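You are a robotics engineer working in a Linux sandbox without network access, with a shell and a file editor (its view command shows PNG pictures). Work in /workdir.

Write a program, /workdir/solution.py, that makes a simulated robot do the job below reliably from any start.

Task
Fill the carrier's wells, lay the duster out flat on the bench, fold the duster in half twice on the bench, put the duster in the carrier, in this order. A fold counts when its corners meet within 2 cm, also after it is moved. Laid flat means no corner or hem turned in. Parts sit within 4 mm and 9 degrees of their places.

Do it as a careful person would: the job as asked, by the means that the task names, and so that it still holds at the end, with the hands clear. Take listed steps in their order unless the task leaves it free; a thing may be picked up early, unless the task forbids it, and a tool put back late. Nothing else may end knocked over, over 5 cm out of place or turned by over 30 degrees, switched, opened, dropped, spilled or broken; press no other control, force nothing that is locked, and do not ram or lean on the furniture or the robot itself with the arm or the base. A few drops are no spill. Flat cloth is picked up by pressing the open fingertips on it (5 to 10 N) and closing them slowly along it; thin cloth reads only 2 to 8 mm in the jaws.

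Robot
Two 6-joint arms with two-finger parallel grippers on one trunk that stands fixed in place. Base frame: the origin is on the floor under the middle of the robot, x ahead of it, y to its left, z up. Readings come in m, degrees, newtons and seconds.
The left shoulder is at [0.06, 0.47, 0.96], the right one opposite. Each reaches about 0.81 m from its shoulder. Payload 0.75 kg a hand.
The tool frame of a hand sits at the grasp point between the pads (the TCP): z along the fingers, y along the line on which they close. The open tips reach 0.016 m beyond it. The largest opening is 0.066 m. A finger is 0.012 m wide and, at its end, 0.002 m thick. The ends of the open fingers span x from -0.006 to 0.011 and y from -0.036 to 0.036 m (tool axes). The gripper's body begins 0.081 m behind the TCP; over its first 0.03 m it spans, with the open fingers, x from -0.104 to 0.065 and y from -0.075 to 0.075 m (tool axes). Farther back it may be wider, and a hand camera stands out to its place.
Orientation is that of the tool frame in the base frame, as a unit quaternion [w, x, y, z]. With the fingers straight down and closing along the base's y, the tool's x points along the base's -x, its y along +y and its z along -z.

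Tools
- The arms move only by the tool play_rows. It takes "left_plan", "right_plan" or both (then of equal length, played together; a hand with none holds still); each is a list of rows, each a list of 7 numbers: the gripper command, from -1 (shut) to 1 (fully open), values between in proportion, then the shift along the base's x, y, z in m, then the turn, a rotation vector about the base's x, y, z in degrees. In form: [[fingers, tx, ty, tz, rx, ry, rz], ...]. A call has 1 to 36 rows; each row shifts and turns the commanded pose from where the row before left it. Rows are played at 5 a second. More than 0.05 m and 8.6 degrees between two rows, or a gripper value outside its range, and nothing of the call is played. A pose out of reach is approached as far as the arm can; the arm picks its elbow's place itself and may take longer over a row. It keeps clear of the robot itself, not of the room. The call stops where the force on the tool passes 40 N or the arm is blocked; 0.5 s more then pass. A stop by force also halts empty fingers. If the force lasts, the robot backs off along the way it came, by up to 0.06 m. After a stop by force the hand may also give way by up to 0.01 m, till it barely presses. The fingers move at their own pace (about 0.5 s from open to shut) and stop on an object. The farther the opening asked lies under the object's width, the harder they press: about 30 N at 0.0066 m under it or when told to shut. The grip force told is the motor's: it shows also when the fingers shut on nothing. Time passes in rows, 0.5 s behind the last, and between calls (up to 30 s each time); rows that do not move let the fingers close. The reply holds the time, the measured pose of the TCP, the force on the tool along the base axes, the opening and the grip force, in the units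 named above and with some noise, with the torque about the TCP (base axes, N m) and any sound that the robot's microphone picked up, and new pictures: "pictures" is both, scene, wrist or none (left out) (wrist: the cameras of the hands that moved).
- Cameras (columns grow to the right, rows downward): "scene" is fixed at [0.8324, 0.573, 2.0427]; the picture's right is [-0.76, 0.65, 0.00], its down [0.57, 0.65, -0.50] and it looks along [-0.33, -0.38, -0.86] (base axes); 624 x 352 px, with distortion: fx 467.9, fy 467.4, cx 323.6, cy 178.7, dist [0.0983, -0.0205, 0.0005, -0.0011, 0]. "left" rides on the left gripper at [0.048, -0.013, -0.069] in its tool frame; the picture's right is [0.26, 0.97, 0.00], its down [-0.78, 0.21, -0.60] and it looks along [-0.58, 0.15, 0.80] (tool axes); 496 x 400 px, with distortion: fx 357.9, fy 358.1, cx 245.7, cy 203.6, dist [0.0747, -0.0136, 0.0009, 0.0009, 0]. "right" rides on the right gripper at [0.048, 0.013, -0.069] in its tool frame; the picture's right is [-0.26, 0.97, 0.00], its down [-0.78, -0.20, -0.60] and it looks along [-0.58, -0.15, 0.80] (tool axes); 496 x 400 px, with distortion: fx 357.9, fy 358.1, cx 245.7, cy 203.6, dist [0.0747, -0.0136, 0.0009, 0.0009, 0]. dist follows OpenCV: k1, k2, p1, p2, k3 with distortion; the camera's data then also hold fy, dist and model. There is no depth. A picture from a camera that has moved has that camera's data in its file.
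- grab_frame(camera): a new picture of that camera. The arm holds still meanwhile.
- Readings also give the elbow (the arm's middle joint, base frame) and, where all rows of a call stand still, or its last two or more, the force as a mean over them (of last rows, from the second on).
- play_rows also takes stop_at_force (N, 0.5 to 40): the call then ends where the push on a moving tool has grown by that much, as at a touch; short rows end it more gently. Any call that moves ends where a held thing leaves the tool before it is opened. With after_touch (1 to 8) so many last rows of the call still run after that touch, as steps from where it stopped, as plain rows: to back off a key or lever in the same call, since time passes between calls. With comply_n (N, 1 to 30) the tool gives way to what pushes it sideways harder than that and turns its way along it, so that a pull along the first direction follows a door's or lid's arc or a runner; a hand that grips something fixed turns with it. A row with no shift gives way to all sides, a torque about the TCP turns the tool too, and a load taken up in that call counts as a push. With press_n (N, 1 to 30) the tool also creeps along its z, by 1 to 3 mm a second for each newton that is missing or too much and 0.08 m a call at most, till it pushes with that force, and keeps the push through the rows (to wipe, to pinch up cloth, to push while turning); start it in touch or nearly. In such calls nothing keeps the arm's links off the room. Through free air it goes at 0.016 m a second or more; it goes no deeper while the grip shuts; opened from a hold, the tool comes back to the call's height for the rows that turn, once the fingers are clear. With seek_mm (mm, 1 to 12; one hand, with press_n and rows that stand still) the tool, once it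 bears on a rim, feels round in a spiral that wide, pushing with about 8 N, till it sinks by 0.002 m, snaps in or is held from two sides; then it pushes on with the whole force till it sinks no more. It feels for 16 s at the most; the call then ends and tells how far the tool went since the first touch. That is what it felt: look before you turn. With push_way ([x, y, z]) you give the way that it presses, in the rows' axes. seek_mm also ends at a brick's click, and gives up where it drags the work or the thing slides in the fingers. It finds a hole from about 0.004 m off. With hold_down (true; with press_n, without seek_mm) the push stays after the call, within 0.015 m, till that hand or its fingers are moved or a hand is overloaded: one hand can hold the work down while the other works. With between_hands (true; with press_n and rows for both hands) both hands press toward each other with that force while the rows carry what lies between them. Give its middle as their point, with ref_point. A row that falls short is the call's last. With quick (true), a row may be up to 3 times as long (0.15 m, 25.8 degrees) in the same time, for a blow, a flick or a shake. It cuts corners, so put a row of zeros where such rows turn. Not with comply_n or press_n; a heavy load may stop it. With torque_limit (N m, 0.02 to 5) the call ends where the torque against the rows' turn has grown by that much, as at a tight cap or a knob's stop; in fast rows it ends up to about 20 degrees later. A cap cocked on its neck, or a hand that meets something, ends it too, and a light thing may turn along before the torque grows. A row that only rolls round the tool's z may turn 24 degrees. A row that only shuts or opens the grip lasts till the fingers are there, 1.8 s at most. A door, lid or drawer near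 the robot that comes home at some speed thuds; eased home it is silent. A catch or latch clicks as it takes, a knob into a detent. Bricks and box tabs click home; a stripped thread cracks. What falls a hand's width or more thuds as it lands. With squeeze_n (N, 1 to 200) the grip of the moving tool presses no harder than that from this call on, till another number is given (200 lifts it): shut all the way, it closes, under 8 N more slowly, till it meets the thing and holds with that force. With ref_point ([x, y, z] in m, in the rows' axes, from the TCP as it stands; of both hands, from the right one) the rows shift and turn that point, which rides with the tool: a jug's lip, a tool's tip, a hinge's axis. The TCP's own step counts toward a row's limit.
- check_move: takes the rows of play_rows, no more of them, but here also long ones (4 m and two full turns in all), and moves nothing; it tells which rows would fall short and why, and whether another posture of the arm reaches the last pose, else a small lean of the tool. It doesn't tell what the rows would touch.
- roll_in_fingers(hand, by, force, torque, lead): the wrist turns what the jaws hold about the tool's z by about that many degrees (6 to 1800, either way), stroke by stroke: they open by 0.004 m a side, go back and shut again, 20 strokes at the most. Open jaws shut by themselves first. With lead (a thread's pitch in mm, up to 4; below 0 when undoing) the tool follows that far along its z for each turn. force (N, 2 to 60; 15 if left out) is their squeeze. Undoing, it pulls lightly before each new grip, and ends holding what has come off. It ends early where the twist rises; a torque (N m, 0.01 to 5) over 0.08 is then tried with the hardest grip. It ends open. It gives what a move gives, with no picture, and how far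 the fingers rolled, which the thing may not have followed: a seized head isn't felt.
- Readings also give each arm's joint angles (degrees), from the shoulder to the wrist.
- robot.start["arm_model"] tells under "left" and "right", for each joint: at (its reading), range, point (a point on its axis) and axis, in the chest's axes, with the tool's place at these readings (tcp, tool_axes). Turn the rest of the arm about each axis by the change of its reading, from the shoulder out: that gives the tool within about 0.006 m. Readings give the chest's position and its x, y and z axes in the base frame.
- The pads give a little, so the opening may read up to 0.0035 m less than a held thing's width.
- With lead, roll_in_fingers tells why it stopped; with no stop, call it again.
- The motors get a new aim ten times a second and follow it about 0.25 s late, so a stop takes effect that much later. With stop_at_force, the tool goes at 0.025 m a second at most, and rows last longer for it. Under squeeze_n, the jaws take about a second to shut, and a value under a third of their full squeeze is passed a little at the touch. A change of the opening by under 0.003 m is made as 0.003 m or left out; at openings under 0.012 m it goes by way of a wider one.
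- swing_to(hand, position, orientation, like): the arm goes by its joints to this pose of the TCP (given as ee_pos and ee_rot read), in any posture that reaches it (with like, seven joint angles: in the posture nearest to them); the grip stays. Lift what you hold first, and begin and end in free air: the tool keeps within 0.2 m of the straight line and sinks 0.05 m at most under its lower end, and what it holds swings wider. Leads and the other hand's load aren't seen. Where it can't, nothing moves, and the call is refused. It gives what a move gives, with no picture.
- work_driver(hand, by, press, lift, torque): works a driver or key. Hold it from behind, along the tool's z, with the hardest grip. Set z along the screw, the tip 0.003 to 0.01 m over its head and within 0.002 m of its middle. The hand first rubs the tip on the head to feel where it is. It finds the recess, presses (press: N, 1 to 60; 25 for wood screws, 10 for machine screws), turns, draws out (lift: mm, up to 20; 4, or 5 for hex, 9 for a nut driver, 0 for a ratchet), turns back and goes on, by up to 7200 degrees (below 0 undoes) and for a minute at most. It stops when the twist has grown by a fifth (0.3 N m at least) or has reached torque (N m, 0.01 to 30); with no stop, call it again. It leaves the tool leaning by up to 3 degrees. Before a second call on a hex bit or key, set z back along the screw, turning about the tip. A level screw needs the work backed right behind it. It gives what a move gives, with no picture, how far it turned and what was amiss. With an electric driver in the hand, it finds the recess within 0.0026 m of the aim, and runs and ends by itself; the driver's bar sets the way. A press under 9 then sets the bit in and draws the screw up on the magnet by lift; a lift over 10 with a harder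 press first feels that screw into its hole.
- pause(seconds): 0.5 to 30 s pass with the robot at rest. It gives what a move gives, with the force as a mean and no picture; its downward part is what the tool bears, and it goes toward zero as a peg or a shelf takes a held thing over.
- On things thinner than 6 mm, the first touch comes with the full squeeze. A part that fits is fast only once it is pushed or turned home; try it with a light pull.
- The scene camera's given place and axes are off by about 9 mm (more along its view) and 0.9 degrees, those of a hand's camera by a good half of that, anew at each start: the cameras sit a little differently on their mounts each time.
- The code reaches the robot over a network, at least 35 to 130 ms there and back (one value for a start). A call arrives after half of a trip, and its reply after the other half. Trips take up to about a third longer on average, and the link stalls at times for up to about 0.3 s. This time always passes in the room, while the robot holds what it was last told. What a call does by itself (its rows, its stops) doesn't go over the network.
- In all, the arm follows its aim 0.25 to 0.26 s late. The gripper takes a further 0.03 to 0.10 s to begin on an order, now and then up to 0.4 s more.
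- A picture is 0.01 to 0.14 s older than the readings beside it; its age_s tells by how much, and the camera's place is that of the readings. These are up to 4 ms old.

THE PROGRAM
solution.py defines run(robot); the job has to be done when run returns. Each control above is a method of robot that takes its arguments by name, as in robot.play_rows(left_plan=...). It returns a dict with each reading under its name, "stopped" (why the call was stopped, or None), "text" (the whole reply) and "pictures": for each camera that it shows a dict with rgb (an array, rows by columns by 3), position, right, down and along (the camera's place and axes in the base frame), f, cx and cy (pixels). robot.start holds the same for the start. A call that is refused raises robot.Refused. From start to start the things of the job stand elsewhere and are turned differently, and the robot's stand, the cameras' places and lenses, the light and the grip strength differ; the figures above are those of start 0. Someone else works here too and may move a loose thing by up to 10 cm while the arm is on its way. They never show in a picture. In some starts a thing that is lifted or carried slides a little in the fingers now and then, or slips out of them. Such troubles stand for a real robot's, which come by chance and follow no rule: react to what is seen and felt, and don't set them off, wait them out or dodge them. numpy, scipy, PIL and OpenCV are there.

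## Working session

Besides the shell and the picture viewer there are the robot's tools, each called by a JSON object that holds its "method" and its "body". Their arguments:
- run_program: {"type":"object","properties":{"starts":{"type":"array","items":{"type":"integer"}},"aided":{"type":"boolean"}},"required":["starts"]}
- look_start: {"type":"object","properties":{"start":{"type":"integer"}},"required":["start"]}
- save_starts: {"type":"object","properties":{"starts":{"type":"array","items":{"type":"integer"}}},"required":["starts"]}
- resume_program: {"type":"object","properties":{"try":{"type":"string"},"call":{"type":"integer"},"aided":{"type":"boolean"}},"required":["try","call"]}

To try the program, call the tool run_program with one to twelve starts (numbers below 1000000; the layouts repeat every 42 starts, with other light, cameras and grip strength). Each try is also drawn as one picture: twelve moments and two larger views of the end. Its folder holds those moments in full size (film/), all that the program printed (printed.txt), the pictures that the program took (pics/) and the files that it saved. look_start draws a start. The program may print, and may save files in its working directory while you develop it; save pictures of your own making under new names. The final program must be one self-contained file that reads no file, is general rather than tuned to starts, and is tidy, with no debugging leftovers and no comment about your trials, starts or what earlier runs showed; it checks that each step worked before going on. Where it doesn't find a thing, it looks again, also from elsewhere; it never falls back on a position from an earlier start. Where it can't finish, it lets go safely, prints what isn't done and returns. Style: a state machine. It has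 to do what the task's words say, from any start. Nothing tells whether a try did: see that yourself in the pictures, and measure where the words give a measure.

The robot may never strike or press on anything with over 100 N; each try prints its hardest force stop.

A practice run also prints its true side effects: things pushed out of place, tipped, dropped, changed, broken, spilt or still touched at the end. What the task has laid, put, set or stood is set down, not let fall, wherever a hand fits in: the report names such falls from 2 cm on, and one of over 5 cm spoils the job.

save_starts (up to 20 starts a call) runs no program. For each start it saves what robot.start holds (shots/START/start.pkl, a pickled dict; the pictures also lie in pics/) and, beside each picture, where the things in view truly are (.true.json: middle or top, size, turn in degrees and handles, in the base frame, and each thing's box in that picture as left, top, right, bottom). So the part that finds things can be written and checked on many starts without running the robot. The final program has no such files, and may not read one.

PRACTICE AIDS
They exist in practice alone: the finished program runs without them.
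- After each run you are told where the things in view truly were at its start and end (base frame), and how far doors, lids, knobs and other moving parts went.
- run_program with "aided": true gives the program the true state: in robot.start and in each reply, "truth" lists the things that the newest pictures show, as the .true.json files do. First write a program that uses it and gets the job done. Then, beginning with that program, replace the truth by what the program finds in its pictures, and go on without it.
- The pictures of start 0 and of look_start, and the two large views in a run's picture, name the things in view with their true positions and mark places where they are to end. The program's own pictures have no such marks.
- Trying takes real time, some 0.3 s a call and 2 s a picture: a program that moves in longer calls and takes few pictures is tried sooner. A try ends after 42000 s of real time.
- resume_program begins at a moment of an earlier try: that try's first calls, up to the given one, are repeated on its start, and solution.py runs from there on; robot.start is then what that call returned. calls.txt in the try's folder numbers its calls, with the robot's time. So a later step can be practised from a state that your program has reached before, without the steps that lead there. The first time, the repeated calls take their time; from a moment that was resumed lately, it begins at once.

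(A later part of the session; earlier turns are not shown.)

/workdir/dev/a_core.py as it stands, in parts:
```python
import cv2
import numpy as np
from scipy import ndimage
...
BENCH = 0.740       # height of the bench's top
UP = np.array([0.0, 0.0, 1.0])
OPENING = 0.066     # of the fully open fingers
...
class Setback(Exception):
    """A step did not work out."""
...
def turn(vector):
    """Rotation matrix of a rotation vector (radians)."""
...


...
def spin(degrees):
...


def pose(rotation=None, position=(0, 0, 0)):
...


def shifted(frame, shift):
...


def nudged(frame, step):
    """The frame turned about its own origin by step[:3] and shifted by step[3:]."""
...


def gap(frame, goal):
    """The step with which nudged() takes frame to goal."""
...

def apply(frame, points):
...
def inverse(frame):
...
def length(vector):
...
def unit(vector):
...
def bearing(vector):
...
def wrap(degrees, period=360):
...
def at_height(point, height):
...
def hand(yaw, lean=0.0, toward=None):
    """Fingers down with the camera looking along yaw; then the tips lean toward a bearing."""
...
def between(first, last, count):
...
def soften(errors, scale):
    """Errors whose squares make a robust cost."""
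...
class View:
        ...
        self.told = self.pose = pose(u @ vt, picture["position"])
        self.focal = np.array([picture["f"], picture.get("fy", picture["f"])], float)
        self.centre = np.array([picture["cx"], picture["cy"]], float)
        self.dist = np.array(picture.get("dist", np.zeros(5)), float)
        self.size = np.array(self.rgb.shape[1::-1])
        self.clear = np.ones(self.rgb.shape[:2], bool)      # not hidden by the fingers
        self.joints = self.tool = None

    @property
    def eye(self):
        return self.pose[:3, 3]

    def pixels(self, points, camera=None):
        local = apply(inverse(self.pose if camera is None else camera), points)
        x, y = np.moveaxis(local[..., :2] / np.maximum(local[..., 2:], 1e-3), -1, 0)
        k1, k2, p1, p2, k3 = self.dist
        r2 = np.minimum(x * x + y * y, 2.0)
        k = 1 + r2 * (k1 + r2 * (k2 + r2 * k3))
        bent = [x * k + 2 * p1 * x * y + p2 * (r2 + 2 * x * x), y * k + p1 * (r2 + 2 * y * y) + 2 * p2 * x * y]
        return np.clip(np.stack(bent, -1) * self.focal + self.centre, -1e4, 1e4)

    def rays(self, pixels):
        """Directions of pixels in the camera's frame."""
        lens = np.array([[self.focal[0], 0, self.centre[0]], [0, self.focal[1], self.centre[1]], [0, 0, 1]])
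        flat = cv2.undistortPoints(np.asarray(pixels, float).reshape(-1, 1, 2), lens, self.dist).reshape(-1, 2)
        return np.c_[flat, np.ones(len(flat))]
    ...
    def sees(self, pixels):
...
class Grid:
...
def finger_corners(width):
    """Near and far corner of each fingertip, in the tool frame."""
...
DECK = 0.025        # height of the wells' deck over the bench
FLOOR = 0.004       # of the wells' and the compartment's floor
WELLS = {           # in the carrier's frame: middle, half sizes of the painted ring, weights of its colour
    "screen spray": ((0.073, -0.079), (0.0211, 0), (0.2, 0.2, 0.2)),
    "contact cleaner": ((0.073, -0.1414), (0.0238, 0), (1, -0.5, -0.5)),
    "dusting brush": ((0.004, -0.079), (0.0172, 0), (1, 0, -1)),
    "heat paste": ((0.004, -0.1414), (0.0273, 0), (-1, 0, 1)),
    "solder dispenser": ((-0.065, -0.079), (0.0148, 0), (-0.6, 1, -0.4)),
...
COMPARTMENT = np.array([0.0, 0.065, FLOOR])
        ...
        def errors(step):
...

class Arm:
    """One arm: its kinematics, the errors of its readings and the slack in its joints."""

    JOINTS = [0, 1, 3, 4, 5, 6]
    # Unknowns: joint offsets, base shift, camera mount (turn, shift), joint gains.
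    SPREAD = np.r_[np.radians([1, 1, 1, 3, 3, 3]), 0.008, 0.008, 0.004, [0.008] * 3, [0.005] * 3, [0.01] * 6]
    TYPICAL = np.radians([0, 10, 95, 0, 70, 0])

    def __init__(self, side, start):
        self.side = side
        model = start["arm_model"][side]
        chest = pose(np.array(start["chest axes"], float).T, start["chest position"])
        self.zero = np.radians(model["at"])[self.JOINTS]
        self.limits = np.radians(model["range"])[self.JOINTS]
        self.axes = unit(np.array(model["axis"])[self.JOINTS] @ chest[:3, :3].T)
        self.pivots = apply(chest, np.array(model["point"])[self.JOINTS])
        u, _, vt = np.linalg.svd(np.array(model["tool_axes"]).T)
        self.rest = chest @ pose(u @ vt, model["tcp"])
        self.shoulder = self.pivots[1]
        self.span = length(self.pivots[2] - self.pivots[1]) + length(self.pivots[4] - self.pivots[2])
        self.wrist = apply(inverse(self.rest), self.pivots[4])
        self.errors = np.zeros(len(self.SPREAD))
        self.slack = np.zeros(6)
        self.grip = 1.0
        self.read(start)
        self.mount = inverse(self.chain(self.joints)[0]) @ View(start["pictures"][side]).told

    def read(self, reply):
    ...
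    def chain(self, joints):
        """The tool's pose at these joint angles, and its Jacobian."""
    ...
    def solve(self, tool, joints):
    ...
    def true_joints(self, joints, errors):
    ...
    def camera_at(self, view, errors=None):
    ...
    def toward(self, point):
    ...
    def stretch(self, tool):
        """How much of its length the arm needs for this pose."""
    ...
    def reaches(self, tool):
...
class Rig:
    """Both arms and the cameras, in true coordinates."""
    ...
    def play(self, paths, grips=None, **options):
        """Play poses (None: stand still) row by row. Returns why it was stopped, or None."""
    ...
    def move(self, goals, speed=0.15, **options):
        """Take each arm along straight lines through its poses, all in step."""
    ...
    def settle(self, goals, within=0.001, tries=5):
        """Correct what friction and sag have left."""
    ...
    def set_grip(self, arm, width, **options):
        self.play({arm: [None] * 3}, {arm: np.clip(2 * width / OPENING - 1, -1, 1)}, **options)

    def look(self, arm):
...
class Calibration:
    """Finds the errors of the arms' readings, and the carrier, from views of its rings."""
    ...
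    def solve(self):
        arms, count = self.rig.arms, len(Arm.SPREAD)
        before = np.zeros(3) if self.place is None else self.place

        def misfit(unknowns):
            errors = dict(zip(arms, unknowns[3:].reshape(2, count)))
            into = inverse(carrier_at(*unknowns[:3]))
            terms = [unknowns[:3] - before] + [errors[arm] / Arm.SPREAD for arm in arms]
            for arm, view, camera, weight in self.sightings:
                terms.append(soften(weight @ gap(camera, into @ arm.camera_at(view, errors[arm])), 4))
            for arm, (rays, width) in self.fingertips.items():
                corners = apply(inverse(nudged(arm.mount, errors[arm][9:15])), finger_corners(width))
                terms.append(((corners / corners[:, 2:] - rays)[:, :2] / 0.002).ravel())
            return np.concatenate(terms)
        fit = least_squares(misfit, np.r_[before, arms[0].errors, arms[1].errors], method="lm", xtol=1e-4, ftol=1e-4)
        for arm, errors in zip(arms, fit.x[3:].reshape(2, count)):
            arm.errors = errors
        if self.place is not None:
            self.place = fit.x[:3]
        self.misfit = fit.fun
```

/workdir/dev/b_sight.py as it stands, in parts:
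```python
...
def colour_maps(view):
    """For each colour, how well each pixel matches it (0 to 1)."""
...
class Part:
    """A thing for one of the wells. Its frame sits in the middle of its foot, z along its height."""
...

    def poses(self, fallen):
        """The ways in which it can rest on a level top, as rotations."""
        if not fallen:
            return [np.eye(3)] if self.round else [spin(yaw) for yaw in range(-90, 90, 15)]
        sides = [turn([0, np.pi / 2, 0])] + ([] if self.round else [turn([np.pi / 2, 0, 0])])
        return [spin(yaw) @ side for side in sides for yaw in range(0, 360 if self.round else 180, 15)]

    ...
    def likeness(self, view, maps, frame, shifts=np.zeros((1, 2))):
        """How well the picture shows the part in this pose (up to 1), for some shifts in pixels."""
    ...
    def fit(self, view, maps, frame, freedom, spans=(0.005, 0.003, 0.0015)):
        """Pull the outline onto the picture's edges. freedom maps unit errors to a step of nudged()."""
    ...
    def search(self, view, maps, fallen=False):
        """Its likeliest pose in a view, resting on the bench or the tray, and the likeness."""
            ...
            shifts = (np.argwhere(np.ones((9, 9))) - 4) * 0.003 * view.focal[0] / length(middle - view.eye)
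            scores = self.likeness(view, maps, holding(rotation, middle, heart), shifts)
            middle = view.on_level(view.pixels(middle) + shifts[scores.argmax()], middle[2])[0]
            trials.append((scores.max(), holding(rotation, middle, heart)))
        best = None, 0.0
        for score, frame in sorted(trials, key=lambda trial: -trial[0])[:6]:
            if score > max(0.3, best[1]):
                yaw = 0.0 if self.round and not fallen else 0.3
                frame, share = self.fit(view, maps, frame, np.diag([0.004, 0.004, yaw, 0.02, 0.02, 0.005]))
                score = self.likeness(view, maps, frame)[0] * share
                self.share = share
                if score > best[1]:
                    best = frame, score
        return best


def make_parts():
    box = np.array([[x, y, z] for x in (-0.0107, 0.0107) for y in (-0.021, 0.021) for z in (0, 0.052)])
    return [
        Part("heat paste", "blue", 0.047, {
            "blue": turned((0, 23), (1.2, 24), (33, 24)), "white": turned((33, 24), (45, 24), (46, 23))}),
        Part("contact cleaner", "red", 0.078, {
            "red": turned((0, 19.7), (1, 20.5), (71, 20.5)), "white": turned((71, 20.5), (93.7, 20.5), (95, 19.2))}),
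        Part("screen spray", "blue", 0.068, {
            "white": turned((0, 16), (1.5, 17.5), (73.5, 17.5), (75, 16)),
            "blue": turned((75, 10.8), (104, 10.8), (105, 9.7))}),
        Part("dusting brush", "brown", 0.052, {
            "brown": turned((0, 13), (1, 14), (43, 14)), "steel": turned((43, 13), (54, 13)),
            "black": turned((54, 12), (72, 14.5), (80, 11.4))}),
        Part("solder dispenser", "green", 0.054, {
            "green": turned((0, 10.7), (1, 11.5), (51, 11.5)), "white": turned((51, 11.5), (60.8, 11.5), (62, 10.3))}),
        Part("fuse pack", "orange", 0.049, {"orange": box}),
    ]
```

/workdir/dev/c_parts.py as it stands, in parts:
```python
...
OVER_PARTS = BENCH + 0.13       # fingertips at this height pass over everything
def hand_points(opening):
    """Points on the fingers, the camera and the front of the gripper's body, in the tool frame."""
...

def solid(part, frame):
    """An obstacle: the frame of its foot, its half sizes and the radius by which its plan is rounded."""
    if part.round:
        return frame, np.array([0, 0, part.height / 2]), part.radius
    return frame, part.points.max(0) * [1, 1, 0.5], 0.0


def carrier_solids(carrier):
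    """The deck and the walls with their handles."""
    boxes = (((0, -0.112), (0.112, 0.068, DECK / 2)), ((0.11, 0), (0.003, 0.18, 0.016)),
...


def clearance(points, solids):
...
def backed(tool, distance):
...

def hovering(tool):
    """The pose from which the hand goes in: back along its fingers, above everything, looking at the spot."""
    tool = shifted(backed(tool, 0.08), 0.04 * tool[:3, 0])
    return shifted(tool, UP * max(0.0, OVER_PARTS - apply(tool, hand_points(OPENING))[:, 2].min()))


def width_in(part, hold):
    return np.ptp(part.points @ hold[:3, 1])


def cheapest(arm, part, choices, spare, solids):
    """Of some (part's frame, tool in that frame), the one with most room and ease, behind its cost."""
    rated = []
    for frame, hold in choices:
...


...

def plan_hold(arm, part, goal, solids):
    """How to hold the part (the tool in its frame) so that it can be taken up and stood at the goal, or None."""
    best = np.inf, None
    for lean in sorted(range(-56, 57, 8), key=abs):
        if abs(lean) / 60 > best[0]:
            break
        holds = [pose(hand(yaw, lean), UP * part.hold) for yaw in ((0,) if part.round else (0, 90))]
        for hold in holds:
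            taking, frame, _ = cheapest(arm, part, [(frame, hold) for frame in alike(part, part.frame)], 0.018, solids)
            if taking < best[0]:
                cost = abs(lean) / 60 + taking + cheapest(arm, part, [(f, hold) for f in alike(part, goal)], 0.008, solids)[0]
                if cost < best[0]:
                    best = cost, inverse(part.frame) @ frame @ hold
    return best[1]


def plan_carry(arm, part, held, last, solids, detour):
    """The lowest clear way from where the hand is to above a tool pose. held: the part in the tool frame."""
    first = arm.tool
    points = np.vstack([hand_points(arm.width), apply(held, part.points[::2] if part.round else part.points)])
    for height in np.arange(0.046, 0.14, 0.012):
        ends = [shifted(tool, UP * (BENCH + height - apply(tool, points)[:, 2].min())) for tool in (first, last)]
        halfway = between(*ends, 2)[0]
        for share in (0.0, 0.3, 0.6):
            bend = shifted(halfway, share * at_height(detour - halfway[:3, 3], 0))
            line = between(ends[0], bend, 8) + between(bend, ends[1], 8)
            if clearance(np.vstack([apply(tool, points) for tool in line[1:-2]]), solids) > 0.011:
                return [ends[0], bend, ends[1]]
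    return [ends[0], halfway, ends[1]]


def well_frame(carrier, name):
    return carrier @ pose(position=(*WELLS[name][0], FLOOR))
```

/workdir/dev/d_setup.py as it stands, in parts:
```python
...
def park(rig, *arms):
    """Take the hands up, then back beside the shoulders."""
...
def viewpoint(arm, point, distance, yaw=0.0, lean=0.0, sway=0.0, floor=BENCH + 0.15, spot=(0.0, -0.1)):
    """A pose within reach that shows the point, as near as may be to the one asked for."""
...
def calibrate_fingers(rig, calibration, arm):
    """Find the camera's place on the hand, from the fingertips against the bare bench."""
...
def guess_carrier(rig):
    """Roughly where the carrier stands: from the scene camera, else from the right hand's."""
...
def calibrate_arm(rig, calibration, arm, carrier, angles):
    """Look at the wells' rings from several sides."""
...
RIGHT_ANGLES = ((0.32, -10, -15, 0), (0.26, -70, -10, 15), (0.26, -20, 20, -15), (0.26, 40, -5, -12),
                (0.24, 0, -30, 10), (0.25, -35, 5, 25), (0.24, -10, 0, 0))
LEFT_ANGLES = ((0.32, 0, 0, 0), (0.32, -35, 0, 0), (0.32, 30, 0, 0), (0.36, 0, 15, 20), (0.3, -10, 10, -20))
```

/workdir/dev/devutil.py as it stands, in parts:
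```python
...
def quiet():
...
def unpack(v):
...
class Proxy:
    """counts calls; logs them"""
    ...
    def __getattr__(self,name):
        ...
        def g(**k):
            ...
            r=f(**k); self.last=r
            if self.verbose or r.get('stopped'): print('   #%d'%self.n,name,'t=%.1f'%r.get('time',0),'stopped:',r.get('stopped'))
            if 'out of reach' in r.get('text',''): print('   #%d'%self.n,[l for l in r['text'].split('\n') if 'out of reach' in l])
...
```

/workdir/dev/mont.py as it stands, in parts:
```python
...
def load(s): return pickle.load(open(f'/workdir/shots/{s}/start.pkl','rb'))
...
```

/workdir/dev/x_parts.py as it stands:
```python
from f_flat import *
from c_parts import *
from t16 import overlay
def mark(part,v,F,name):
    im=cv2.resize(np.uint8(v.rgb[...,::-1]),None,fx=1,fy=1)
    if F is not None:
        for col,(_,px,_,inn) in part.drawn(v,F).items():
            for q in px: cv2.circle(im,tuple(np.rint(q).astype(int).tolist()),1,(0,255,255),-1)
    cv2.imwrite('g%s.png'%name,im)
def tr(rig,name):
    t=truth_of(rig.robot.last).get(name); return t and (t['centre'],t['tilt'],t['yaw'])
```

```bash
cd /workdir; cat > dev/t18.py <<'E'
import sys; sys.path.insert(0,'/workdir/dev')
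from x_parts import *
D=[]
for S in (0,26,1,32,21,34,5,13):
    n,_,rig,(cal,)=pickle.load(open('/workdir/ck/cal_%d.pkl'%S,'rb'))
    T,V,C=pickle.load(open('/workdir/runs/059_start%d/log.pkl'%S,'rb')); off=apply(C,COMPARTMENT)-T['carrier']['top']; obs=[]
    for m,v in V:
        v=unpack(v); maps=colour_maps(v); pts=[]
        for p in make_parts():
            t=at_height(T[p.name]['centre'],0.744); F,sc=p.search(v,maps)
            if sc>0.45 and v.sees(v.pixels(apply(F,p.points))).mean()>0.9:
                F,sh=p.fit(v,maps,F,np.diag([0.01,0.01,0.02,0.05,0.05,0.05]),(0.002,0.0015))
                pts.append(np.r_[apply(inverse(v.pose)@F,UP*p.height/2),t+UP*p.height/2])
        v.rgb=v.clear=None; obs.append((v,np.array(pts)))
    for s in cal.sightings: s[1].rgb=s[1].clear=None
    D.append((S,rig,cal,T,obs))
pickle.dump(D,open('/tmp/sag.pkl','wb'))
E
python3 dev/t18.py; cat > dev/t19.py <<'E'
import sys; sys.path.insert(0,'/workdir/dev')
from x_parts import *
D=pickle.load(open('/tmp/sag.pkl','rb'))
def levers(arm,q):
    frame=np.eye(4); ax=[];pv=[]
    for i in range(6):
        ax.append(frame[:3,:3]@arm.axes[i]); pv.append(apply(frame,arm.pivots[i])); r=turn(arm.axes[i]*(q[i]-arm.zero[i])); frame=frame@pose(r,arm.pivots[i]-r@arm.pivots[i])
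    h=apply(frame@arm.rest,(0,0,-0.1)); lv=lambda i,p:-np.cross(ax[i],p-pv[i])[2]
    return np.array([0,lv(1,pv[2])+0.8*lv(1,pv[4])+0.7*lv(1,h),0.8*lv(2,pv[4])+0.7*lv(2,h),0.7*lv(3,h),0.7*lv(4,h),0])
def cam(arm,v,e,c):
    if not hasattr(v,'lv'): v.lv=levers(arm,v.joints); v.m=inverse(arm.chain(v.joints)[0])@v.told
    return shifted(arm.chain(arm.true_joints(v.joints,e)+v.lv*np.r_[0,c,0])[0],e[6:9])@nudged(v.m,e[9:15])
for use in (0,1):
  for S,rig,cal,T,obs in D:
    R=rig.right; ya=T['carrier']['yaw']+90
    def res(x):
        e=x[5:]; c=x[1:5]*use; Cy=spin(ya+x[0]); C=pose(Cy,at_height(np.array(T['carrier']['top'])-Cy@COMPARTMENT,BENCH)); r=[[x[0]/0.3],x[1:5]/[0.1,0.1,1,1],e/Arm.SPREAD]
        for arm,v,camera,w in cal.sightings:
            if arm is R: r.append(soften(w@gap(camera,inverse(C)@cam(R,v,e,c)),4))
        rays,width=cal.fingertips[R]; k=apply(inverse(nudged(R.mount,e[9:15])),finger_corners(width)); r.append(((k/k[:,2:]-rays)[:,:2]/0.002).ravel())
        for v,p in obs:
            if len(p):
                d=apply(inverse(cam(R,v,e,c)),p[:,3:])-p[:,:3]; u=unit(p[:,:3]); al=(d*u).sum(1); r+=[soften((d-al[:,None]*u).ravel()/0.001,4),soften(al/0.004,4)]
        return np.concatenate(r)
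    f=least_squares(res,np.r_[np.zeros(5),R.errors],method='lm'); e=f.x[5:]; sd=np.sqrt(np.diag(np.linalg.inv(f.jac.T@f.jac)))
    print(S,'%.0f'%(2*f.cost),f.x[1:5].round(3),np.degrees(e[:6]).round(1),(e[6:9]*1e3).round(1),e[15:].round(3))
  print(sd[1:5])
E
python3 dev/t19.py
```

```text
0 102 [ 0. -0. -0.  0.] [-0.1 -1.1  0.4  0.  -2.6  0.9] [-8.8  0.8 -8.2] [ 0.002 -0.009 -0.013  0.006 -0.011 -0.004]
26 95 [-0.  0.  0. -0.] [ 0.9 -0.9  0.5 -2.6 -2.6  3.6] [-9.   1.  -5.6] [-0.    -0.009 -0.008  0.007 -0.007 -0.003]
1 114 [ 0. -0. -0.  0.] [ 0.7 -1.7  1.1 -2.5  3.8  2.4] [16.2  3.2 -7.7] [ 0.002 -0.004 -0.011  0.005 -0.01  -0.004]
32 104 [-0. -0.  0. -0.] [ 0.7 -1.6  1.1 -2.3 -0.   1.9] [ 3.4  3.2 -8.4] [ 0.005 -0.008 -0.015  0.003 -0.015 -0.005]
21 113 [ 0.  0. -0. -0.] [ 0.4 -1.8  1.1 -1.8  1.   1.1] [ 6.4  4.3 -7.9] [ 0.005 -0.002 -0.013 -0.003 -0.014 -0.004]
34 98 [ 0.  0. -0.  0.] [ 0.8 -0.9  0.2 -2.9  2.1 -2. ] [ 6.4  2.2 -7. ] [ 0.001 -0.007 -0.009  0.008 -0.009 -0.004]
5 114 [-0.  0.  0. -0.] [-0.7 -1.2  0.   2.  -0.5 -0.7] [-4.  -0.4 -8. ] [ 0.002 -0.001 -0.008  0.002 -0.009 -0.003]
13 112 [-0.  0. -0.  0.] [-0.6 -0.7  0.2  1.2 -3.3 -1.4] [-12.8   0.7  -5.5] [-0.002 -0.005 -0.005  0.008 -0.004 -0.003]
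[0.1 0.1 1.  1. ]
0 93 [-0.032  0.001  0.027  0.064] [-0.   0.1  0.5  0.  -2.6  1. ] [-8.5  0.8 -8.1] [ 0.002  0.009 -0.015  0.007 -0.01  -0.004]
26 90 [-0.026  0.001 -0.058  0.002] [ 1.   0.1  0.5 -2.7 -2.6  3.7] [-8.9  0.9 -5.6] [ 0.     0.006 -0.011  0.004 -0.009 -0.003]
1 106 [-0.028 -0.002 -0.055  0.092] [ 0.8 -0.6  1.2 -2.5  3.8  2.4] [16.3  3.  -7.5] [ 0.002  0.014 -0.012  0.002 -0.008 -0.004]
32 92 [-0.038  0.024  0.028  0.018] [ 0.7 -0.2  0.6 -2.3 -0.1  1.9] [ 3.6  3.  -8. ] [ 0.004  0.014 -0.016  0.004 -0.015 -0.005]
21 108 [-0.024  0.019  0.114  0.027] [ 0.4 -0.9  0.7 -1.8  0.9  1.1] [ 6.6  4.2 -7.7] [ 0.004  0.012 -0.013  0.003 -0.013 -0.004]
34 92 [-0.022 -0.007 -0.103  0.113] [ 0.8 -0.1  0.4 -2.9  2.1 -2. ] [ 6.4  2.2 -6.8] [ 0.002  0.007 -0.01   0.003 -0.006 -0.004]
5 112 [-0.012 -0.011  0.019  0.039] [-0.6 -0.8  0.3  2.  -0.5 -0.7] [-3.8 -0.4 -8. ] [ 0.002  0.007 -0.009  0.002 -0.009 -0.003]
13 106 [-0.022 -0.035 -0.094  0.06 ] [-0.6  0.1  1.   1.2 -3.3 -1.3] [-12.8   0.6  -5.8] [-0.001  0.007 -0.009  0.003 -0.004 -0.003]
[0.012  0.0284 0.1839 0.1031]
```

```bash
cd /workdir; python3 - <<'E'
s=open('dev/a_core.py').read()
s=s.replace('''    SPREAD = np.r_[np.radians([1, 1, 1, 3, 3, 3]), 0.008, 0.008, 0.004, [0.008] * 3, [0.005] * 3, [0.01] * 6]
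''','''    USUAL = np.r_[np.radians([0, -1.25, 0.55, 0, 0, 0]), 0, 0, -0.0075, [0] * 6, 0.002, -0.006, -0.011, 0.003, -0.011, -0.004]
    SPREAD = np.r_[np.radians([0.8, 0.5, 0.6, 3, 3, 3]), 0.01, 0.004, 0.002, [0.008] * 3, [0.005] * 3, [0.004] * 6]
''').replace("[errors[arm] / Arm.SPREAD for","[(errors[arm] - Arm.USUAL) / Arm.SPREAD for").replace("self.errors = np.zeros(len(self.SPREAD))","self.errors = self.USUAL")
open('dev/a_core.py','w').write(s)
E
cat > dev/t20.py <<'E'
import sys; sys.path.insert(0,'/workdir/dev')
from x_parts import *
D=pickle.load(open('/tmp/sag.pkl','rb'))
for S,rig,cal,T,obs in D:
    R,L=rig.right,rig.left; s='%2d'%S
    for k in (0,1):
        if k: cal.solve()
        P=np.vstack([np.c_[apply(R.camera_at(v),p[:,:3]),p[:,3:]] for v,p in obs if len(p)]); d=(P[:,:3]-P[:,3:]-(apply(cal.carrier,COMPARTMENT)-T['carrier']['top']))*1e3
        s+=' | cost %.0f mean %s sd %s'%((cal.misfit**2).sum(),d.mean(0).round(1),d.std(0).round(1))
    print(s,((L.errors-Arm.USUAL)/Arm.SPREAD)[[1,2,8,16,17,19]].round(1))
E
python3 dev/t20.py
```

```text
 0 | cost 68 mean [ 6.4  0.6 -3.7] sd [2.3 0.8 3. ] | cost 68 mean [ 5.  -0.7 -4.2] sd [2.5 0.7 3.1] [-0.4  0.2  1.4  0.2 -0.3  0. ]
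26 | cost 102 mean [ 4.  -0.3 -3.4] sd [1.6 0.8 3.6] | cost 104 mean [ 2.2 -1.4 -4. ] sd [1.9 0.8 3.7] [ 0.6  0.9  0.4  0.1 -0.   0.3]
 1 | cost 90 mean [ 3.2 -3.8 -0.9] sd [3.8 0.7 3.3] | cost 94 mean [ 1.7 -3.7 -1.3] sd [3.4 0.7 3.4] [ 0.2 -0.5  0.9  0.6 -0.2  0.2]
32 | cost 81 mean [ 4.8 -4.2 -0.8] sd [4.3 0.7 3.1] | cost 85 mean [ 3.7 -4.8 -1.4] sd [4.3 0.6 3. ] [ 0.3 -0.5  0.8  0.7 -0.2  0.3]
21 | cost 93 mean [ 4.3 -3.  -2.8] sd [4.3 1.3 4.4] | cost 103 mean [ 3.1 -3.5 -3. ] sd [4.2 1.2 4.5] [ 0.7 -0.2  1.   0.6  0.6  0. ]
34 | cost 76 mean [ 3.4 -1.7 -2.2] sd [2.9 0.8 3.5] | cost 77 mean [ 1.6 -1.9 -2.7] sd [2.9 0.7 3.6] [ 0.  -0.2  0.2  0.1 -0.2  0.3]
 5 | cost 98 mean [ 3.3 -1.7 -2.1] sd [2.1 1.2 3.6] | cost 101 mean [ 2.3 -2.4 -2.1] sd [2.1 1.2 3.6] [ 0.2  0.3  1.2  0.5 -0.1  0. ]
13 | cost 101 mean [ 1.4  0.2 -2.9] sd [1.6 1.  2.9] | cost 103 mean [-0.   0.3 -3.3] sd [1.5 1.  3. ] [0.7 0.2 0.2 0.3 0.  0.1]
```

```bash
cd /workdir; python3 - <<'E'
s=open('dev/a_core.py').read()
s=s.replace("0, 0, -0.0075, [0] * 6","0, 0, -0.006, [0] * 6").replace("0.01, 0.004, 0.002, [0.008]","0.01, 0.005, 0.003, [0.008]").replace("        self.misfit = fit.fun","").rstrip()+"\n"
open('dev/a_core.py','w').write(s)
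s=open('dev/b_sight.py').read()
s=s.replace("yaw, 0.02, 0.02, 0.005]","yaw, 0.02, 0.02, 0.002]").replace("                self.share = share\n","")
s=s.replace('''    def poses(self, fallen):''','''    @property
    def middle(self):
        return apply(self.frame, UP * self.height / 2)

    def sunk(self):
        """What shows of it over the deck when it stands in its well."""
        return Part(self.name, self.colour, self.hold, {
            colour: np.maximum(points, [-1, -1, DECK - FLOOR]) for colour, points in self.pieces.items()})

    def poses(self, fallen):''')
s=s.replace('''

def make_parts''','''
    def find(self, view, maps):
        """Its likeliest pose in a view, standing or lying, and the likeness."""
        standing = self.search(view, maps)
        if standing[1] > 0.55 and (self.round or self.frame is not None and length(gap(standing[0], self.frame)[3:]) < 0.008):
            return standing
        lying = self.search(view, maps, fallen=True)
        return lying if lying[1] > standing[1] + 0.02 else standing


def make_parts''')
open('dev/b_sight.py','w').write(s)
s=open('dev/c_parts.py').read()
a=s.index('def solid('); b=s.index('def carrier_solids')
s=s[:a]+'''def solid(part, margin=0.0):
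    """An obstacle: the frame of its foot, its half sizes and the radius by which its plan is rounded."""
    half = part.points.max(0) * ([0, 0, 0.5] if part.round else [1, 1, 0.5]) + UP * margin / 4
    return part.frame, half, part.radius * part.round + margin


'''+s[b:]
a=s.index('def hovering('); b=s.index('def width_in')
s=s[:a]+'''def hovering(tool):
    """The pose from which the hand goes in: back along its fingers and above everything."""
    tool = backed(tool, 0.07)
    return shifted(tool, UP * max(0.0, OVER_PARTS - apply(tool, hand_points(OPENING))[:, 2].min()))


'''+s[b:]
a=s.index('def plan_hold(')
s=s[:a]+'''def plan_hold(arm, part, goal, solids):
    """How to hold the part (the tool in its frame) so that it can be taken up and stood at the goal, or None."""
    best = np.inf, None
    for lean in sorted(range(-56, 57, 8), key=abs):
        for yaw, back in itertools.product((0,) if part.round else (0, 90), (0.0, 0.009)):
            hold, cost = backed(pose(hand(yaw, lean), UP * (part.hold - 0.7 * back)), back), abs(lean) / 60 + 60 * back
            if cost < best[0]:
                taking, frame = cheapest(arm, part, part.frame, hold, 0.018, solids)
                if cost + taking < best[0]:
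                    cost += taking + cheapest(arm, part, goal, hold, 0.009, solids)[0]
                    if cost < best[0]:
                        best = cost, inverse(part.frame) @ frame @ hold
    return best[1]


def plan_carry(arm, part, held, last, solids, detour):
    """A low, clear way from where the hand is to above a tool pose. held: the part in the tool frame."""
    points = np.vstack([hand_points(arm.width), apply(held, part.points)])
    best = np.inf, None
    for height, share in itertools.product(np.arange(0.048, 0.14, 0.012), (0.0, 0.4, 0.8)):
        if height + 0.01 * share < best[0]:
            ends = [shifted(tool, UP * (BENCH + height - apply(tool, points)[:, 2].min())) for tool in (arm.tool, last)]
            bend = between(*ends, 2)[0]
            bend = shifted(bend, share * at_height(detour - bend[:3, 3], 0))
            swept = np.vstack([apply(tool, points) for tool in between(ends[0], bend, 10) + between(bend, ends[1], 10)[:-2]])
            cost = height + 0.01 * share + 10 * max(0.0, 0.012 - clearance(swept, solids))
            if cost < best[0]:
                best = cost, [ends[0], bend, ends[1]]
    return best[1]


def well_frame(carrier, name):
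    return carrier @ pose(position=(*WELLS[name][0], FLOOR))


# ---------------------------------------------------------------- handling the parts

SQUEEZE = 12        # N; enough for these light things, gentle on the carton
SURE = 0.33         # likeness from which a part counts as seen


def rise(rig, arm):
    """Take the hand up out from among the parts."""
    if apply(arm.tool, hand_points(arm.width))[:, 2].min() < OVER_PARTS - 0.01:
        rig.move({arm: [backed(arm.tool, 0.05), hovering(arm.tool)]}, speed=0.1)


def look_down(rig, arm, point, distance, yaw=0.0):
    """A view of a point from above the parts, and its colours. yaw: from the arm's own direction."""
    rise(rig, arm)
    tool = viewpoint(arm, point, distance, yaw, floor=OVER_PARTS + 0.02, spot=(0.0, -0.2))
    rig.move({arm: tool}, speed=0.2, grips={arm: 1})
    view = rig.look(arm)
    return view, colour_maps(view)


def grasp(rig, arm, part, hold):
    """Go in, make sure that the part is still there, shut the fingers on it and lift it a little."""
    tool, width = part.frame @ hold, width_in(part, hold)
    rig.move({arm: [hovering(tool), backed(tool, 0.065)]}, grips={arm: order(width + 0.018)})
    rig.move({arm: backed(tool, 0.04)}, speed=0.08)
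    view = rig.look(arm)
    frame, share = part.fit(view, colour_maps(view), part.frame, np.diag([0.004, 0.004, 0.03, 0.01, 0.01, 0.003]))
    if share < 0.55:
        raise Setback(f"the {part.name} is no longer where it was seen")
    tool = frame @ hold
    stop = rig.move({arm: [backed(tool, 0.03), backed(tool, 0.012)]}, speed=0.06) or rig.move({arm: tool}, speed=0.04)
    if stop or length(gap(arm.tool, tool)[3:]) > 0.008:
        raise Setback(f"the hand did not get to the {part.name}")
    rig.settle({arm: tool}, 0.002, 2)
    rig.set_grip(arm, 0, squeeze_n=SQUEEZE)
    if abs(arm.width - width) > 0.007:
        rig.set_grip(arm, width + 0.018)
        raise Setback(f"the fingers missed the {part.name}")
    rig.move({arm: shifted(arm.tool, UP * 0.02)}, speed=0.06)


def in_fingers(rig, arm, part, held):
    """Where the part now sits in the tool frame."""
    if arm.width < 0.012:
        raise Setback(f"the {part.name} slipped out of the fingers")
    view, tool = rig.look(arm), arm.tool
    maps, freedom = colour_maps(view), np.zeros((6, 6))
    freedom[:3, :3], freedom[3:, 3:] = tool[:3, :3] * [0.03, 0.15, 0.03], tool[:3, :3] * [0.006, 0.0007, 0.008]
    best = part.fit(view, maps, tool @ held, freedom)
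    if best[1] < 0.8:
        slid = [tool @ pose(turn([0, np.radians(pitch), 0]), (x, 0, z)) @ held
                for pitch in range(-30, 31, 10) for x in (-0.008, 0, 0.008) for z in (-0.008, 0, 0.008, 0.016)]
        slid.sort(key=lambda frame: -part.likeness(view, maps, frame)[0])
        best = max([best] + [part.fit(view, maps, frame, freedom) for frame in slid[:6]], key=lambda fit: fit[1])
    return inverse(tool) @ best[0] if best[1] > 0.5 else held


def set_down(rig, arm, part, held, goal):
    """Lower the part until its foot bears on the floor at the goal, and let it go there."""
    for attempt in range(4):
        over = shifted(goal @ inverse(held), UP * (DECK + 0.001))
        rig.move({arm: [shifted(over, UP * 0.005), over]}, speed=0.04)
        rig.settle({arm: over}, 0.001, 3)
        rig.move({arm: shifted(over, -UP * 0.016)}, speed=0.025, stop_at_force=10)
        for press in range(3):
            height = (arm.tool @ held)[2, 3] - goal[2, 3]
            if height > 0.015 and attempt + press > 1:
                rig.play({arm: [None] * 8}, press_n=6, push_way=[0, 0, -1], seek_mm=5)
            elif height > 0.003 or not press:
                rig.play({arm: [None] * 7}, press_n=4 + press, push_way=[0, 0, -1])
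        if abs((arm.tool @ held)[2, 3] - goal[2, 3]) > 0.005 or arm.width < 0.012:
            held = in_fingers(rig, arm, part, held)
        if (arm.tool @ held)[2, 3] - goal[2, 3] < 0.007:
            rig.set_grip(arm, width_in(part, inverse(held)) + 0.009)
            return True
        rig.move({arm: shifted(arm.tool, UP * 0.012)}, speed=0.04)
        held = in_fingers(rig, arm, part, held)
    return False
'''
a=s.index('def cheapest('); b=s.index('def plan_hold')
s=s[:a]+'''def cheapest(arm, part, frame, hold, spare, solids):
    """Of the poses that leave the part as in this frame, the one with most room and ease for the hand, behind its cost."""
    points, rated = hand_points(min(width_in(part, hold) + spare, OPENING)), []
    for yaw in range(0, 360, 10 if part.round else 180):
        tool = frame @ pose(spin(yaw)) @ hold
        if arm.stretch(tool) < 0.955 and tool[2, 2] < -0.45 and abs(tool[2, 1]) < 0.3:
            room = clearance(apply(tool, points), solids)
            twist = abs(wrap(bearing(tool[:3, 1]) - 90 - arm.toward(tool[:3, 3])))
            if room > -0.001:
                strain = 20 * max(0, arm.stretch(tool) - 0.91) + twist / 200 + abs(tool[2, 1])
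                rated.append((120 * max(0, 0.008 - room) + strain, tool))
    for cost, tool in sorted(rated, key=lambda choice: choice[0]):
        if arm.reaches(tool) and arm.reaches(hovering(tool)):
            return cost, tool @ inverse(hold)
    return np.inf, None


'''+s[b:]
open('dev/c_parts.py','w').write(s)
s=open('dev/a_core.py').read()
s=s.replace("import cv2\n","import itertools\n\nimport cv2\n",1)
s=s.replace('''class Arm:''','''def order(width):
    """The gripper command for an opening."""
    return np.clip(2 * np.asarray(width) / OPENING - 1, -1, 1)


class Arm:''').replace("{arm: np.clip(2 * width / OPENING - 1, -1, 1)}","{arm: order(width)}")
open('dev/a_core.py','w').write(s)
E
cat > dev/g_job.py <<'E'
from c_parts import *


# ---------------------------------------------------------------- the state machine

class Job:
    """Each state is a method that does one step, checks it and returns the next state."""

    def __init__(self, robot):
        self.rig = Rig(robot)
        self.calibration = Calibration(self.rig)
        self.parts = make_parts()
        self.waiting = list(self.parts)
        self.held = self.goal = None        # the carried part in the tool frame, and where it goes
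        self.setbacks = collections.Counter()

    @property
    def carrier(self):
        return self.calibration.carrier

    def run(self, state):
        while state is not None:
            try:
                state = state()
            except Setback as setback:
                print(f"{state.__name__}: {setback}")
                state = self.recover(state)

    def recover(self, state):
        self.setbacks[state] += 1
        if self.setbacks[state] > 5:
            return None
        return self.find_parts

    def get_ready(self):
        rig = self.rig
        park(rig, rig.left, rig.right)
        guess = guess_carrier(rig)
        for arm, angles in ((rig.right, RIGHT_ANGLES), (rig.left, LEFT_ANGLES)):
            calibrate_fingers(rig, self.calibration, arm)
            calibrate_arm(rig, self.calibration, arm, guess, angles)
            park(rig, arm)
        return self.find_parts

    # -------- the wells

    def solids(self, part, margin=0.0):
        return carrier_solids(self.carrier) + [solid(other, margin if other in self.waiting else margin / 2)
                                               for other in self.parts if other is not part and other.frame is not None]

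    def find_parts(self):
        """Look over the bench round the carrier until every loose part has been seen."""
        scores = dict.fromkeys(self.waiting, SURE)
        spots = [part.middle for part in self.waiting[:1] if part.frame is not None] + list(apply(self.carrier, [
            (0.2, 0.11, 0.03), (0.2, 0.0, 0.03), (0.2, -0.11, 0.03), (0.04, 0.07, 0), (0.02, -0.11, 0), (0.2, 0.22, 0),
            (0.3, 0.1, 0), (0.3, -0.1, 0), (0.2, -0.24, 0), (0.0, -0.25, 0), (-0.06, 0.07, 0), (0.02, 0.26, 0)]))
        for number, spot in enumerate(spots):
            view, maps = look_down(self.rig, self.rig.right, spot, 0.34, -0.7 * self.rig.right.toward(spot))
            for part in self.waiting:
                if scores[part] < 0.6:
                    frame, score = part.find(view, maps)
                    if score > scores[part]:
                        part.frame, scores[part] = frame, score
            if min(scores.values()) > (0.5 if number < 5 else SURE):
                break
        for part in self.waiting:
            if scores[part] == SURE:
                part.frame = None
        self.waiting.sort(key=lambda part: part.frame is None)
        return self.take_part

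    def take_part(self):
        rig, arm, part = self.rig, self.rig.right, self.waiting[0]
        if part.frame is None:
            raise Setback(f"the {part.name} is not found")
        view, maps = look_down(rig, arm, part.middle, 0.21, -0.5 * arm.toward(part.middle))
        frame, score = part.find(view, maps)
        if score < SURE:
            raise Setback(f"the {part.name} is no longer where it was seen")
        part.frame = frame
        for self.goal in (well_frame(self.carrier, part.name), self.carrier @ pose(position=COMPARTMENT)):
            hold = plan_hold(arm, part, self.goal, self.solids(part))
            if hold is not None:
                grasp(rig, arm, part, hold)
                self.held = in_fingers(rig, arm, part, inverse(hold))
                return self.place_part
        raise Setback(f"there is no room to take the {part.name}")

    def place_part(self):
        """Stand the part in its well or, where the grip does not allow that, in the compartment to take it anew."""
        rig, arm, part = self.rig, self.rig.right, self.waiting[0]
        spare = self.carrier @ pose(position=COMPARTMENT)
        for goal in (self.goal, spare):
            _, goal = cheapest(arm, part, goal, inverse(self.held), 0.009, self.solids(part))
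            if goal is not None:
                way_ = plan_carry(arm, part, self.held, goal @ inverse(self.held), self.solids(part, 0.012), spare[:3, 3])
                rig.move({arm: way_[0]}, speed=0.1)
                rig.move({arm: way_[1:]}, speed=0.12)
                if arm.width > 0.012:
                    rig.move({arm: shifted(goal @ inverse(self.held), UP * 0.038)}, speed=0.08)
                self.held = in_fingers(rig, arm, part, self.held)
                if set_down(rig, arm, part, self.held, goal):
                    part.frame = goal
                    return self.take_part if length(goal[:3, 3] - spare[:3, 3]) < 0.01 else self.check_part
        raise Setback(f"the {part.name} cannot be set down")

    def check_part(self):
        part = self.waiting[0]
        for yaw in (0, 30):
            view, maps = look_down(self.rig, self.rig.right, part.middle, 0.23, yaw - 0.7 * self.rig.right.toward(part.middle))
            if seated(part, view, maps, well_frame(self.carrier, part.name)):
                self.waiting.pop(0)
                return self.take_part if self.waiting else None
        raise Setback(f"the {part.name} is not seen in its well")
E
cat >> dev/c_parts.py <<'E'


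def seated(part, view, maps, well):
    """Whether the view shows the part standing in this well."""
    shown = part.sunk()
    frame, share = shown.fit(view, maps, well, np.diag([0.03, 0.03, 0.05, 0.003, 0.003, 0.004]))
    miss = length(apply(frame, UP * part.height) - apply(well, UP * part.height))
    print('   seated %.2f %.2f %.1f mm' % (share, shown.likeness(view, maps, frame)[0], miss * 1e3))  # DEV
    return share > 0.55 and shown.likeness(view, maps, frame)[0] > 0.25 and miss < 0.009
E
sed -i 's/^import itertools/import collections\nimport itertools/' dev/a_core.py
cat > dev/t21.py <<'E'
import sys,json,glob; sys.path.insert(0,'/workdir/dev')
from x_parts import *
n,_,rig,(cal,)=pickle.load(open('/workdir/ck/cal_32.pkl','rb')); R=rig.right; R.errors=Arm.USUAL
for S in map(int,sys.argv[2:]):
    T={}
    for f in glob.glob('/workdir/shots/%d/pics/*.true.json'%S): T.update({t['name']:t for t in json.load(open(f))['things']})
    if 'carrier' not in T: continue
    ya=T['carrier']['yaw']+90; C=pose(spin(ya),at_height(np.array(T['carrier']['top'])-spin(ya)@COMPARTMENT,BENCH)); P=make_parts(); P=[P[int(k)] for k in sys.argv[1]]; s='%2d'%S
    for p in P: p.frame=pose(spin(T[p.name]['yaw']+90),at_height(T[p.name]['centre'],0.744))
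    for p in P:
        so=carrier_solids(C)+[solid(o) for o in P if o is not p]; g=well_frame(C,p.name); h=plan_hold(R,p,g,so)
        if h is None: s+=' | NONE'
        else:
            a=p.frame@h; b=cheapest(R,p,g,h,0.009,so)[1]@h; w=width_in(p,h)
            s+=' | %3.0f %4.0f>%4.0f %2.0f %2.0f'%(np.degrees(np.arcsin(-a[2,0])),wrap(bearing(a[:3,1])-90),wrap(bearing(b[:3,1])-90),1e3*clearance(apply(a,hand_points(min(w+0.018,0.066))),so),1e3*clearance(apply(b,hand_points(w+0.009)),so))
        p.frame=g
    print(s)
E
python3 dev/t21.py 012534 0 32 21 8 34 26 22 1 5 13
```

```text
 0 |   8   55>  55 13  7 |  24   35>  15 12 29 |   8   15>  65 16  9 | NONE |  48   45> -25 20 12 |  16   25>  35 20  9
32 |  -0   59>  56 10  9 |  24   29>  16 13 28 |   8   19>  56 16  9 |  48   -1> 176  3  5 |  48   39> -24 20 11 |  16   29>  36 40  9
21 |  -0   55>  57 10  9 |  16   35>  17 14 28 |  -0   15>  57 14 13 |  48   85>  87 15 10 |  40   35> -13 33 11 |   8   25>  37 26 10
 8 |   8   53>  47 13  7 |  24   33>  17 13 28 |   8   23>  57 16  9 |  48    3> 177  3  5 |  48   43> -13 20 10 |  16   23>  37 40  9
34 |   8   51> -48 13  9 |  16   21>   2 12 30 |   8    1> -48 15 13 |  40   91> -88 17  9 |  24   31> -18 37 10 |   8   11>   2 35 14
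26 |   8   54> -48 14  9 |  16   14>   2 10 30 |   8    4>  62 15  9 |  32   94> -88 21  9 |  24   34>  -8 36 10 |   8   14>  12 38 11
22 |  -0  -57> -49  8  9 |   8   23>   1 11 31 |  -0    3>  61 15 13 |  40   93> -89 16  9 |  24   33>  -9 36 10 |   8   13>  11 38 11
 1 |  -0   57>  57 10  9 |   8   27>   7 13 31 |  -0    7>  57 14 13 |  32   87>  87 21  9 |  24   37>  -3 36 11 |  -0   17>  27 42 10
 5 |  -0   52>  53  9  9 |   8   32>  13 16 30 |  -0   12>  53 14 13 |  24   82>  83 33  9 |  24   32>  53 36 12 |  -0   22>  33 42 10
13 |  -0  -57> -48  8  9 |   8   13>  -8 11 31 |  -0    3> -48 15  8 |  32   93> -88 21  9 |  16   33>   2 38 11 |  -0   13>   2 42 14
```

```bash
cd /workdir; python3 dev/t21.py 012354 0 32 21 8 34 26 22 1 5 13 | cut -c70- & python3 dev/t21.py 012345 0 32 21 8 34 26 22 1 5 13 | cut -c70- > /tmp/b; wait; echo; cat /tmp/b
```

```text
|  48   55>  75  1  8 | NONE |  16   25>  35 20  9
|  48   49> -24  1 11 |  40   -1> 176 28  0 |  16   29>  36 40  9
|  40   55> -13  6 11 |  48   85>  87 15 10 |   8   25>  37 26 10
|  48   53> -13  0 11 |  32    3> 177 34  4 |  16   23>  37 40  9
|  32   61> -18  6 11 |  16    1>   2 35  5 |   8   11>   2 35 14
|  24   54>  -8  6 10 |  16    4>   2 35  5 |   8   14>  12 38 11
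|  24   63>  -9  8 10 |  16    3>   1 35  5 |   8   13>  11 38 11
|  32   67>  47 10  8 |  16   -3>  -3 35  5 |  -0   17>  27 42 10
|  24   52>  53  8 12 |  24   82>  83 33  9 |  -0   22>  33 42 10
|  16   63>   2 11 11 |   8    3>   2 36  5 |  -0   13>   2 42 14

|  48   55>  75  1  8 |  16   25>  35 20 15 | NONE
|  48   49> -24  1 11 |  16   29>  36 40 15 |  40   -1> 176 28  0
|  40   55> -13  6 11 |   8   25>  37 26 16 |  48   85>  87 35 10
|  48   53> -13  0 11 |  16   23>  37 40 15 |  32    3> 177 34  4
|  32   61> -18  6 11 |   8   11>   2 35 16 |  16    1>   2 35  5
|  24   54>  -8  6 10 |   8   14>  12 38 16 |  16    4>   2 35  5
|  24   63>  -9  8 10 |   8   13>  11 38 16 |  16    3>   1 35  5
|  32   67>  47 10  8 |  -0   17>  27 42 17 |  16   -3>  -3 35  5
|  24   52>  53  8 12 |  -0   22>  33 42 17 |  24   82>  83 34  9
|  16   63>   2 11 11 |  -0   13>   2 42 17 |   8    3>   2 36  5
```

```bash
cd /workdir; python3 - <<'E'
s=open('dev/c_parts.py').read()
a=s.index('def plan_hold('); b=s.index('def plan_carry')
s=s[:a]+'''def plan_hold(arm, part, goal, solids):
    """How to hold the part (the tool in its frame) to take it up and stand it at the goal, behind the cost."""
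    depths = [(part.hold, 0.0, 0.0), (part.hold - 0.006, 0.009, 0.5)]
    if part.hold + 0.02 < part.height:
        depths.append((part.hold + 0.012, 0.0, 0.1))
    best = np.inf, None
    for lean in sorted(range(-56, 57, 8), key=abs):
        for yaw, (height, back, cost) in itertools.product((0,) if part.round else (0, 90), depths):
            hold, cost = backed(pose(hand(yaw, lean), UP * height), back), cost + abs(lean) / 60
            if cost < best[0]:
                taking, frame = cheapest(arm, part, part.frame, hold, 0.018, solids)
                if cost + taking < best[0]:
                    cost += taking + cheapest(arm, part, goal, hold, 0.009, solids)[0]
                    if cost < best[0]:
                        best = cost, inverse(part.frame) @ frame @ hold
    return best


'''+s[b:]
open('dev/c_parts.py','w').write(s)
s=open('dev/g_job.py').read()
a=s.index('        for self.goal in (well'); b=s.index('    def place_part')
s=s[:a]+'''        self.goal, spare = well_frame(self.carrier, part.name), self.carrier @ pose(position=COMPARTMENT)
        cost, hold = plan_hold(arm, part, self.goal, self.solids(part, 0.003))
        if cost > 1.2 and length(frame[:3, 3] - spare[:3, 3]) + (1 - frame[2, 2]) > 0.03:
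            other_cost, other_hold = plan_hold(arm, part, spare, self.solids(part, 0.003))
            if other_cost + 0.5 < cost:
                self.goal, hold = spare, other_hold
        if hold is None:
            raise Setback(f"there is no room to take the {part.name}")
        print(part.name, 'cost %.2f lean %.0f score %.2f' % (cost, np.degrees(np.arcsin(-hold[2, 0])), score), frame[:3, 3], self.goal is spare)  # DEV
        grasp(rig, arm, part, hold)
        self.held = in_fingers(rig, arm, part, inverse(hold))
        return self.place_part

'''+s[b:]
open('dev/g_job.py','w').write(s)
s=open('dev/c_parts.py').read()
s=s.replace('''    if share < 0.55:
        raise''','''    print('   near %.2f' % share, (frame[:3, 3] - part.frame[:3, 3]) * 1e3)  # DEV
    if share < 0.55:
        raise''').replace('''    return inverse(tool) @ best[0] if''','''    print('   in hand %.2f' % best[1], (gap(held, inverse(tool) @ best[0]) * np.repeat([57.3, 1e3], 3)).round(1), arm.width)  # DEV
    return inverse(tool) @ best[0] if''').replace('''        if abs((arm.tool @ held)[2, 3] - goal[2, 3]) > 0.005''','''        print('   down', ((arm.tool @ held)[:3, 3] - goal[:3, 3]) * 1e3)  # DEV
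        if abs((arm.tool @ held)[2, 3] - goal[2, 3]) > 0.005''')
open('dev/c_parts.py','w').write(s)
s=open('dev/devutil.py').read()
s=s.replace("'stopped:',r.get('stopped'))","'stopped:',str(r.get('stopped'))[:90])")
open('dev/devutil.py','w').write(s)
E
cat > solution.py <<'E'
import sys; sys.path.insert(0,'/workdir/dev')
from devutil import *
from g_job import *
def run(robot):
    quiet(); job=Job(Proxy(robot)); job.run(job.get_ready); park(job.rig,job.rig.right)
E
```

```text
(no output)
```

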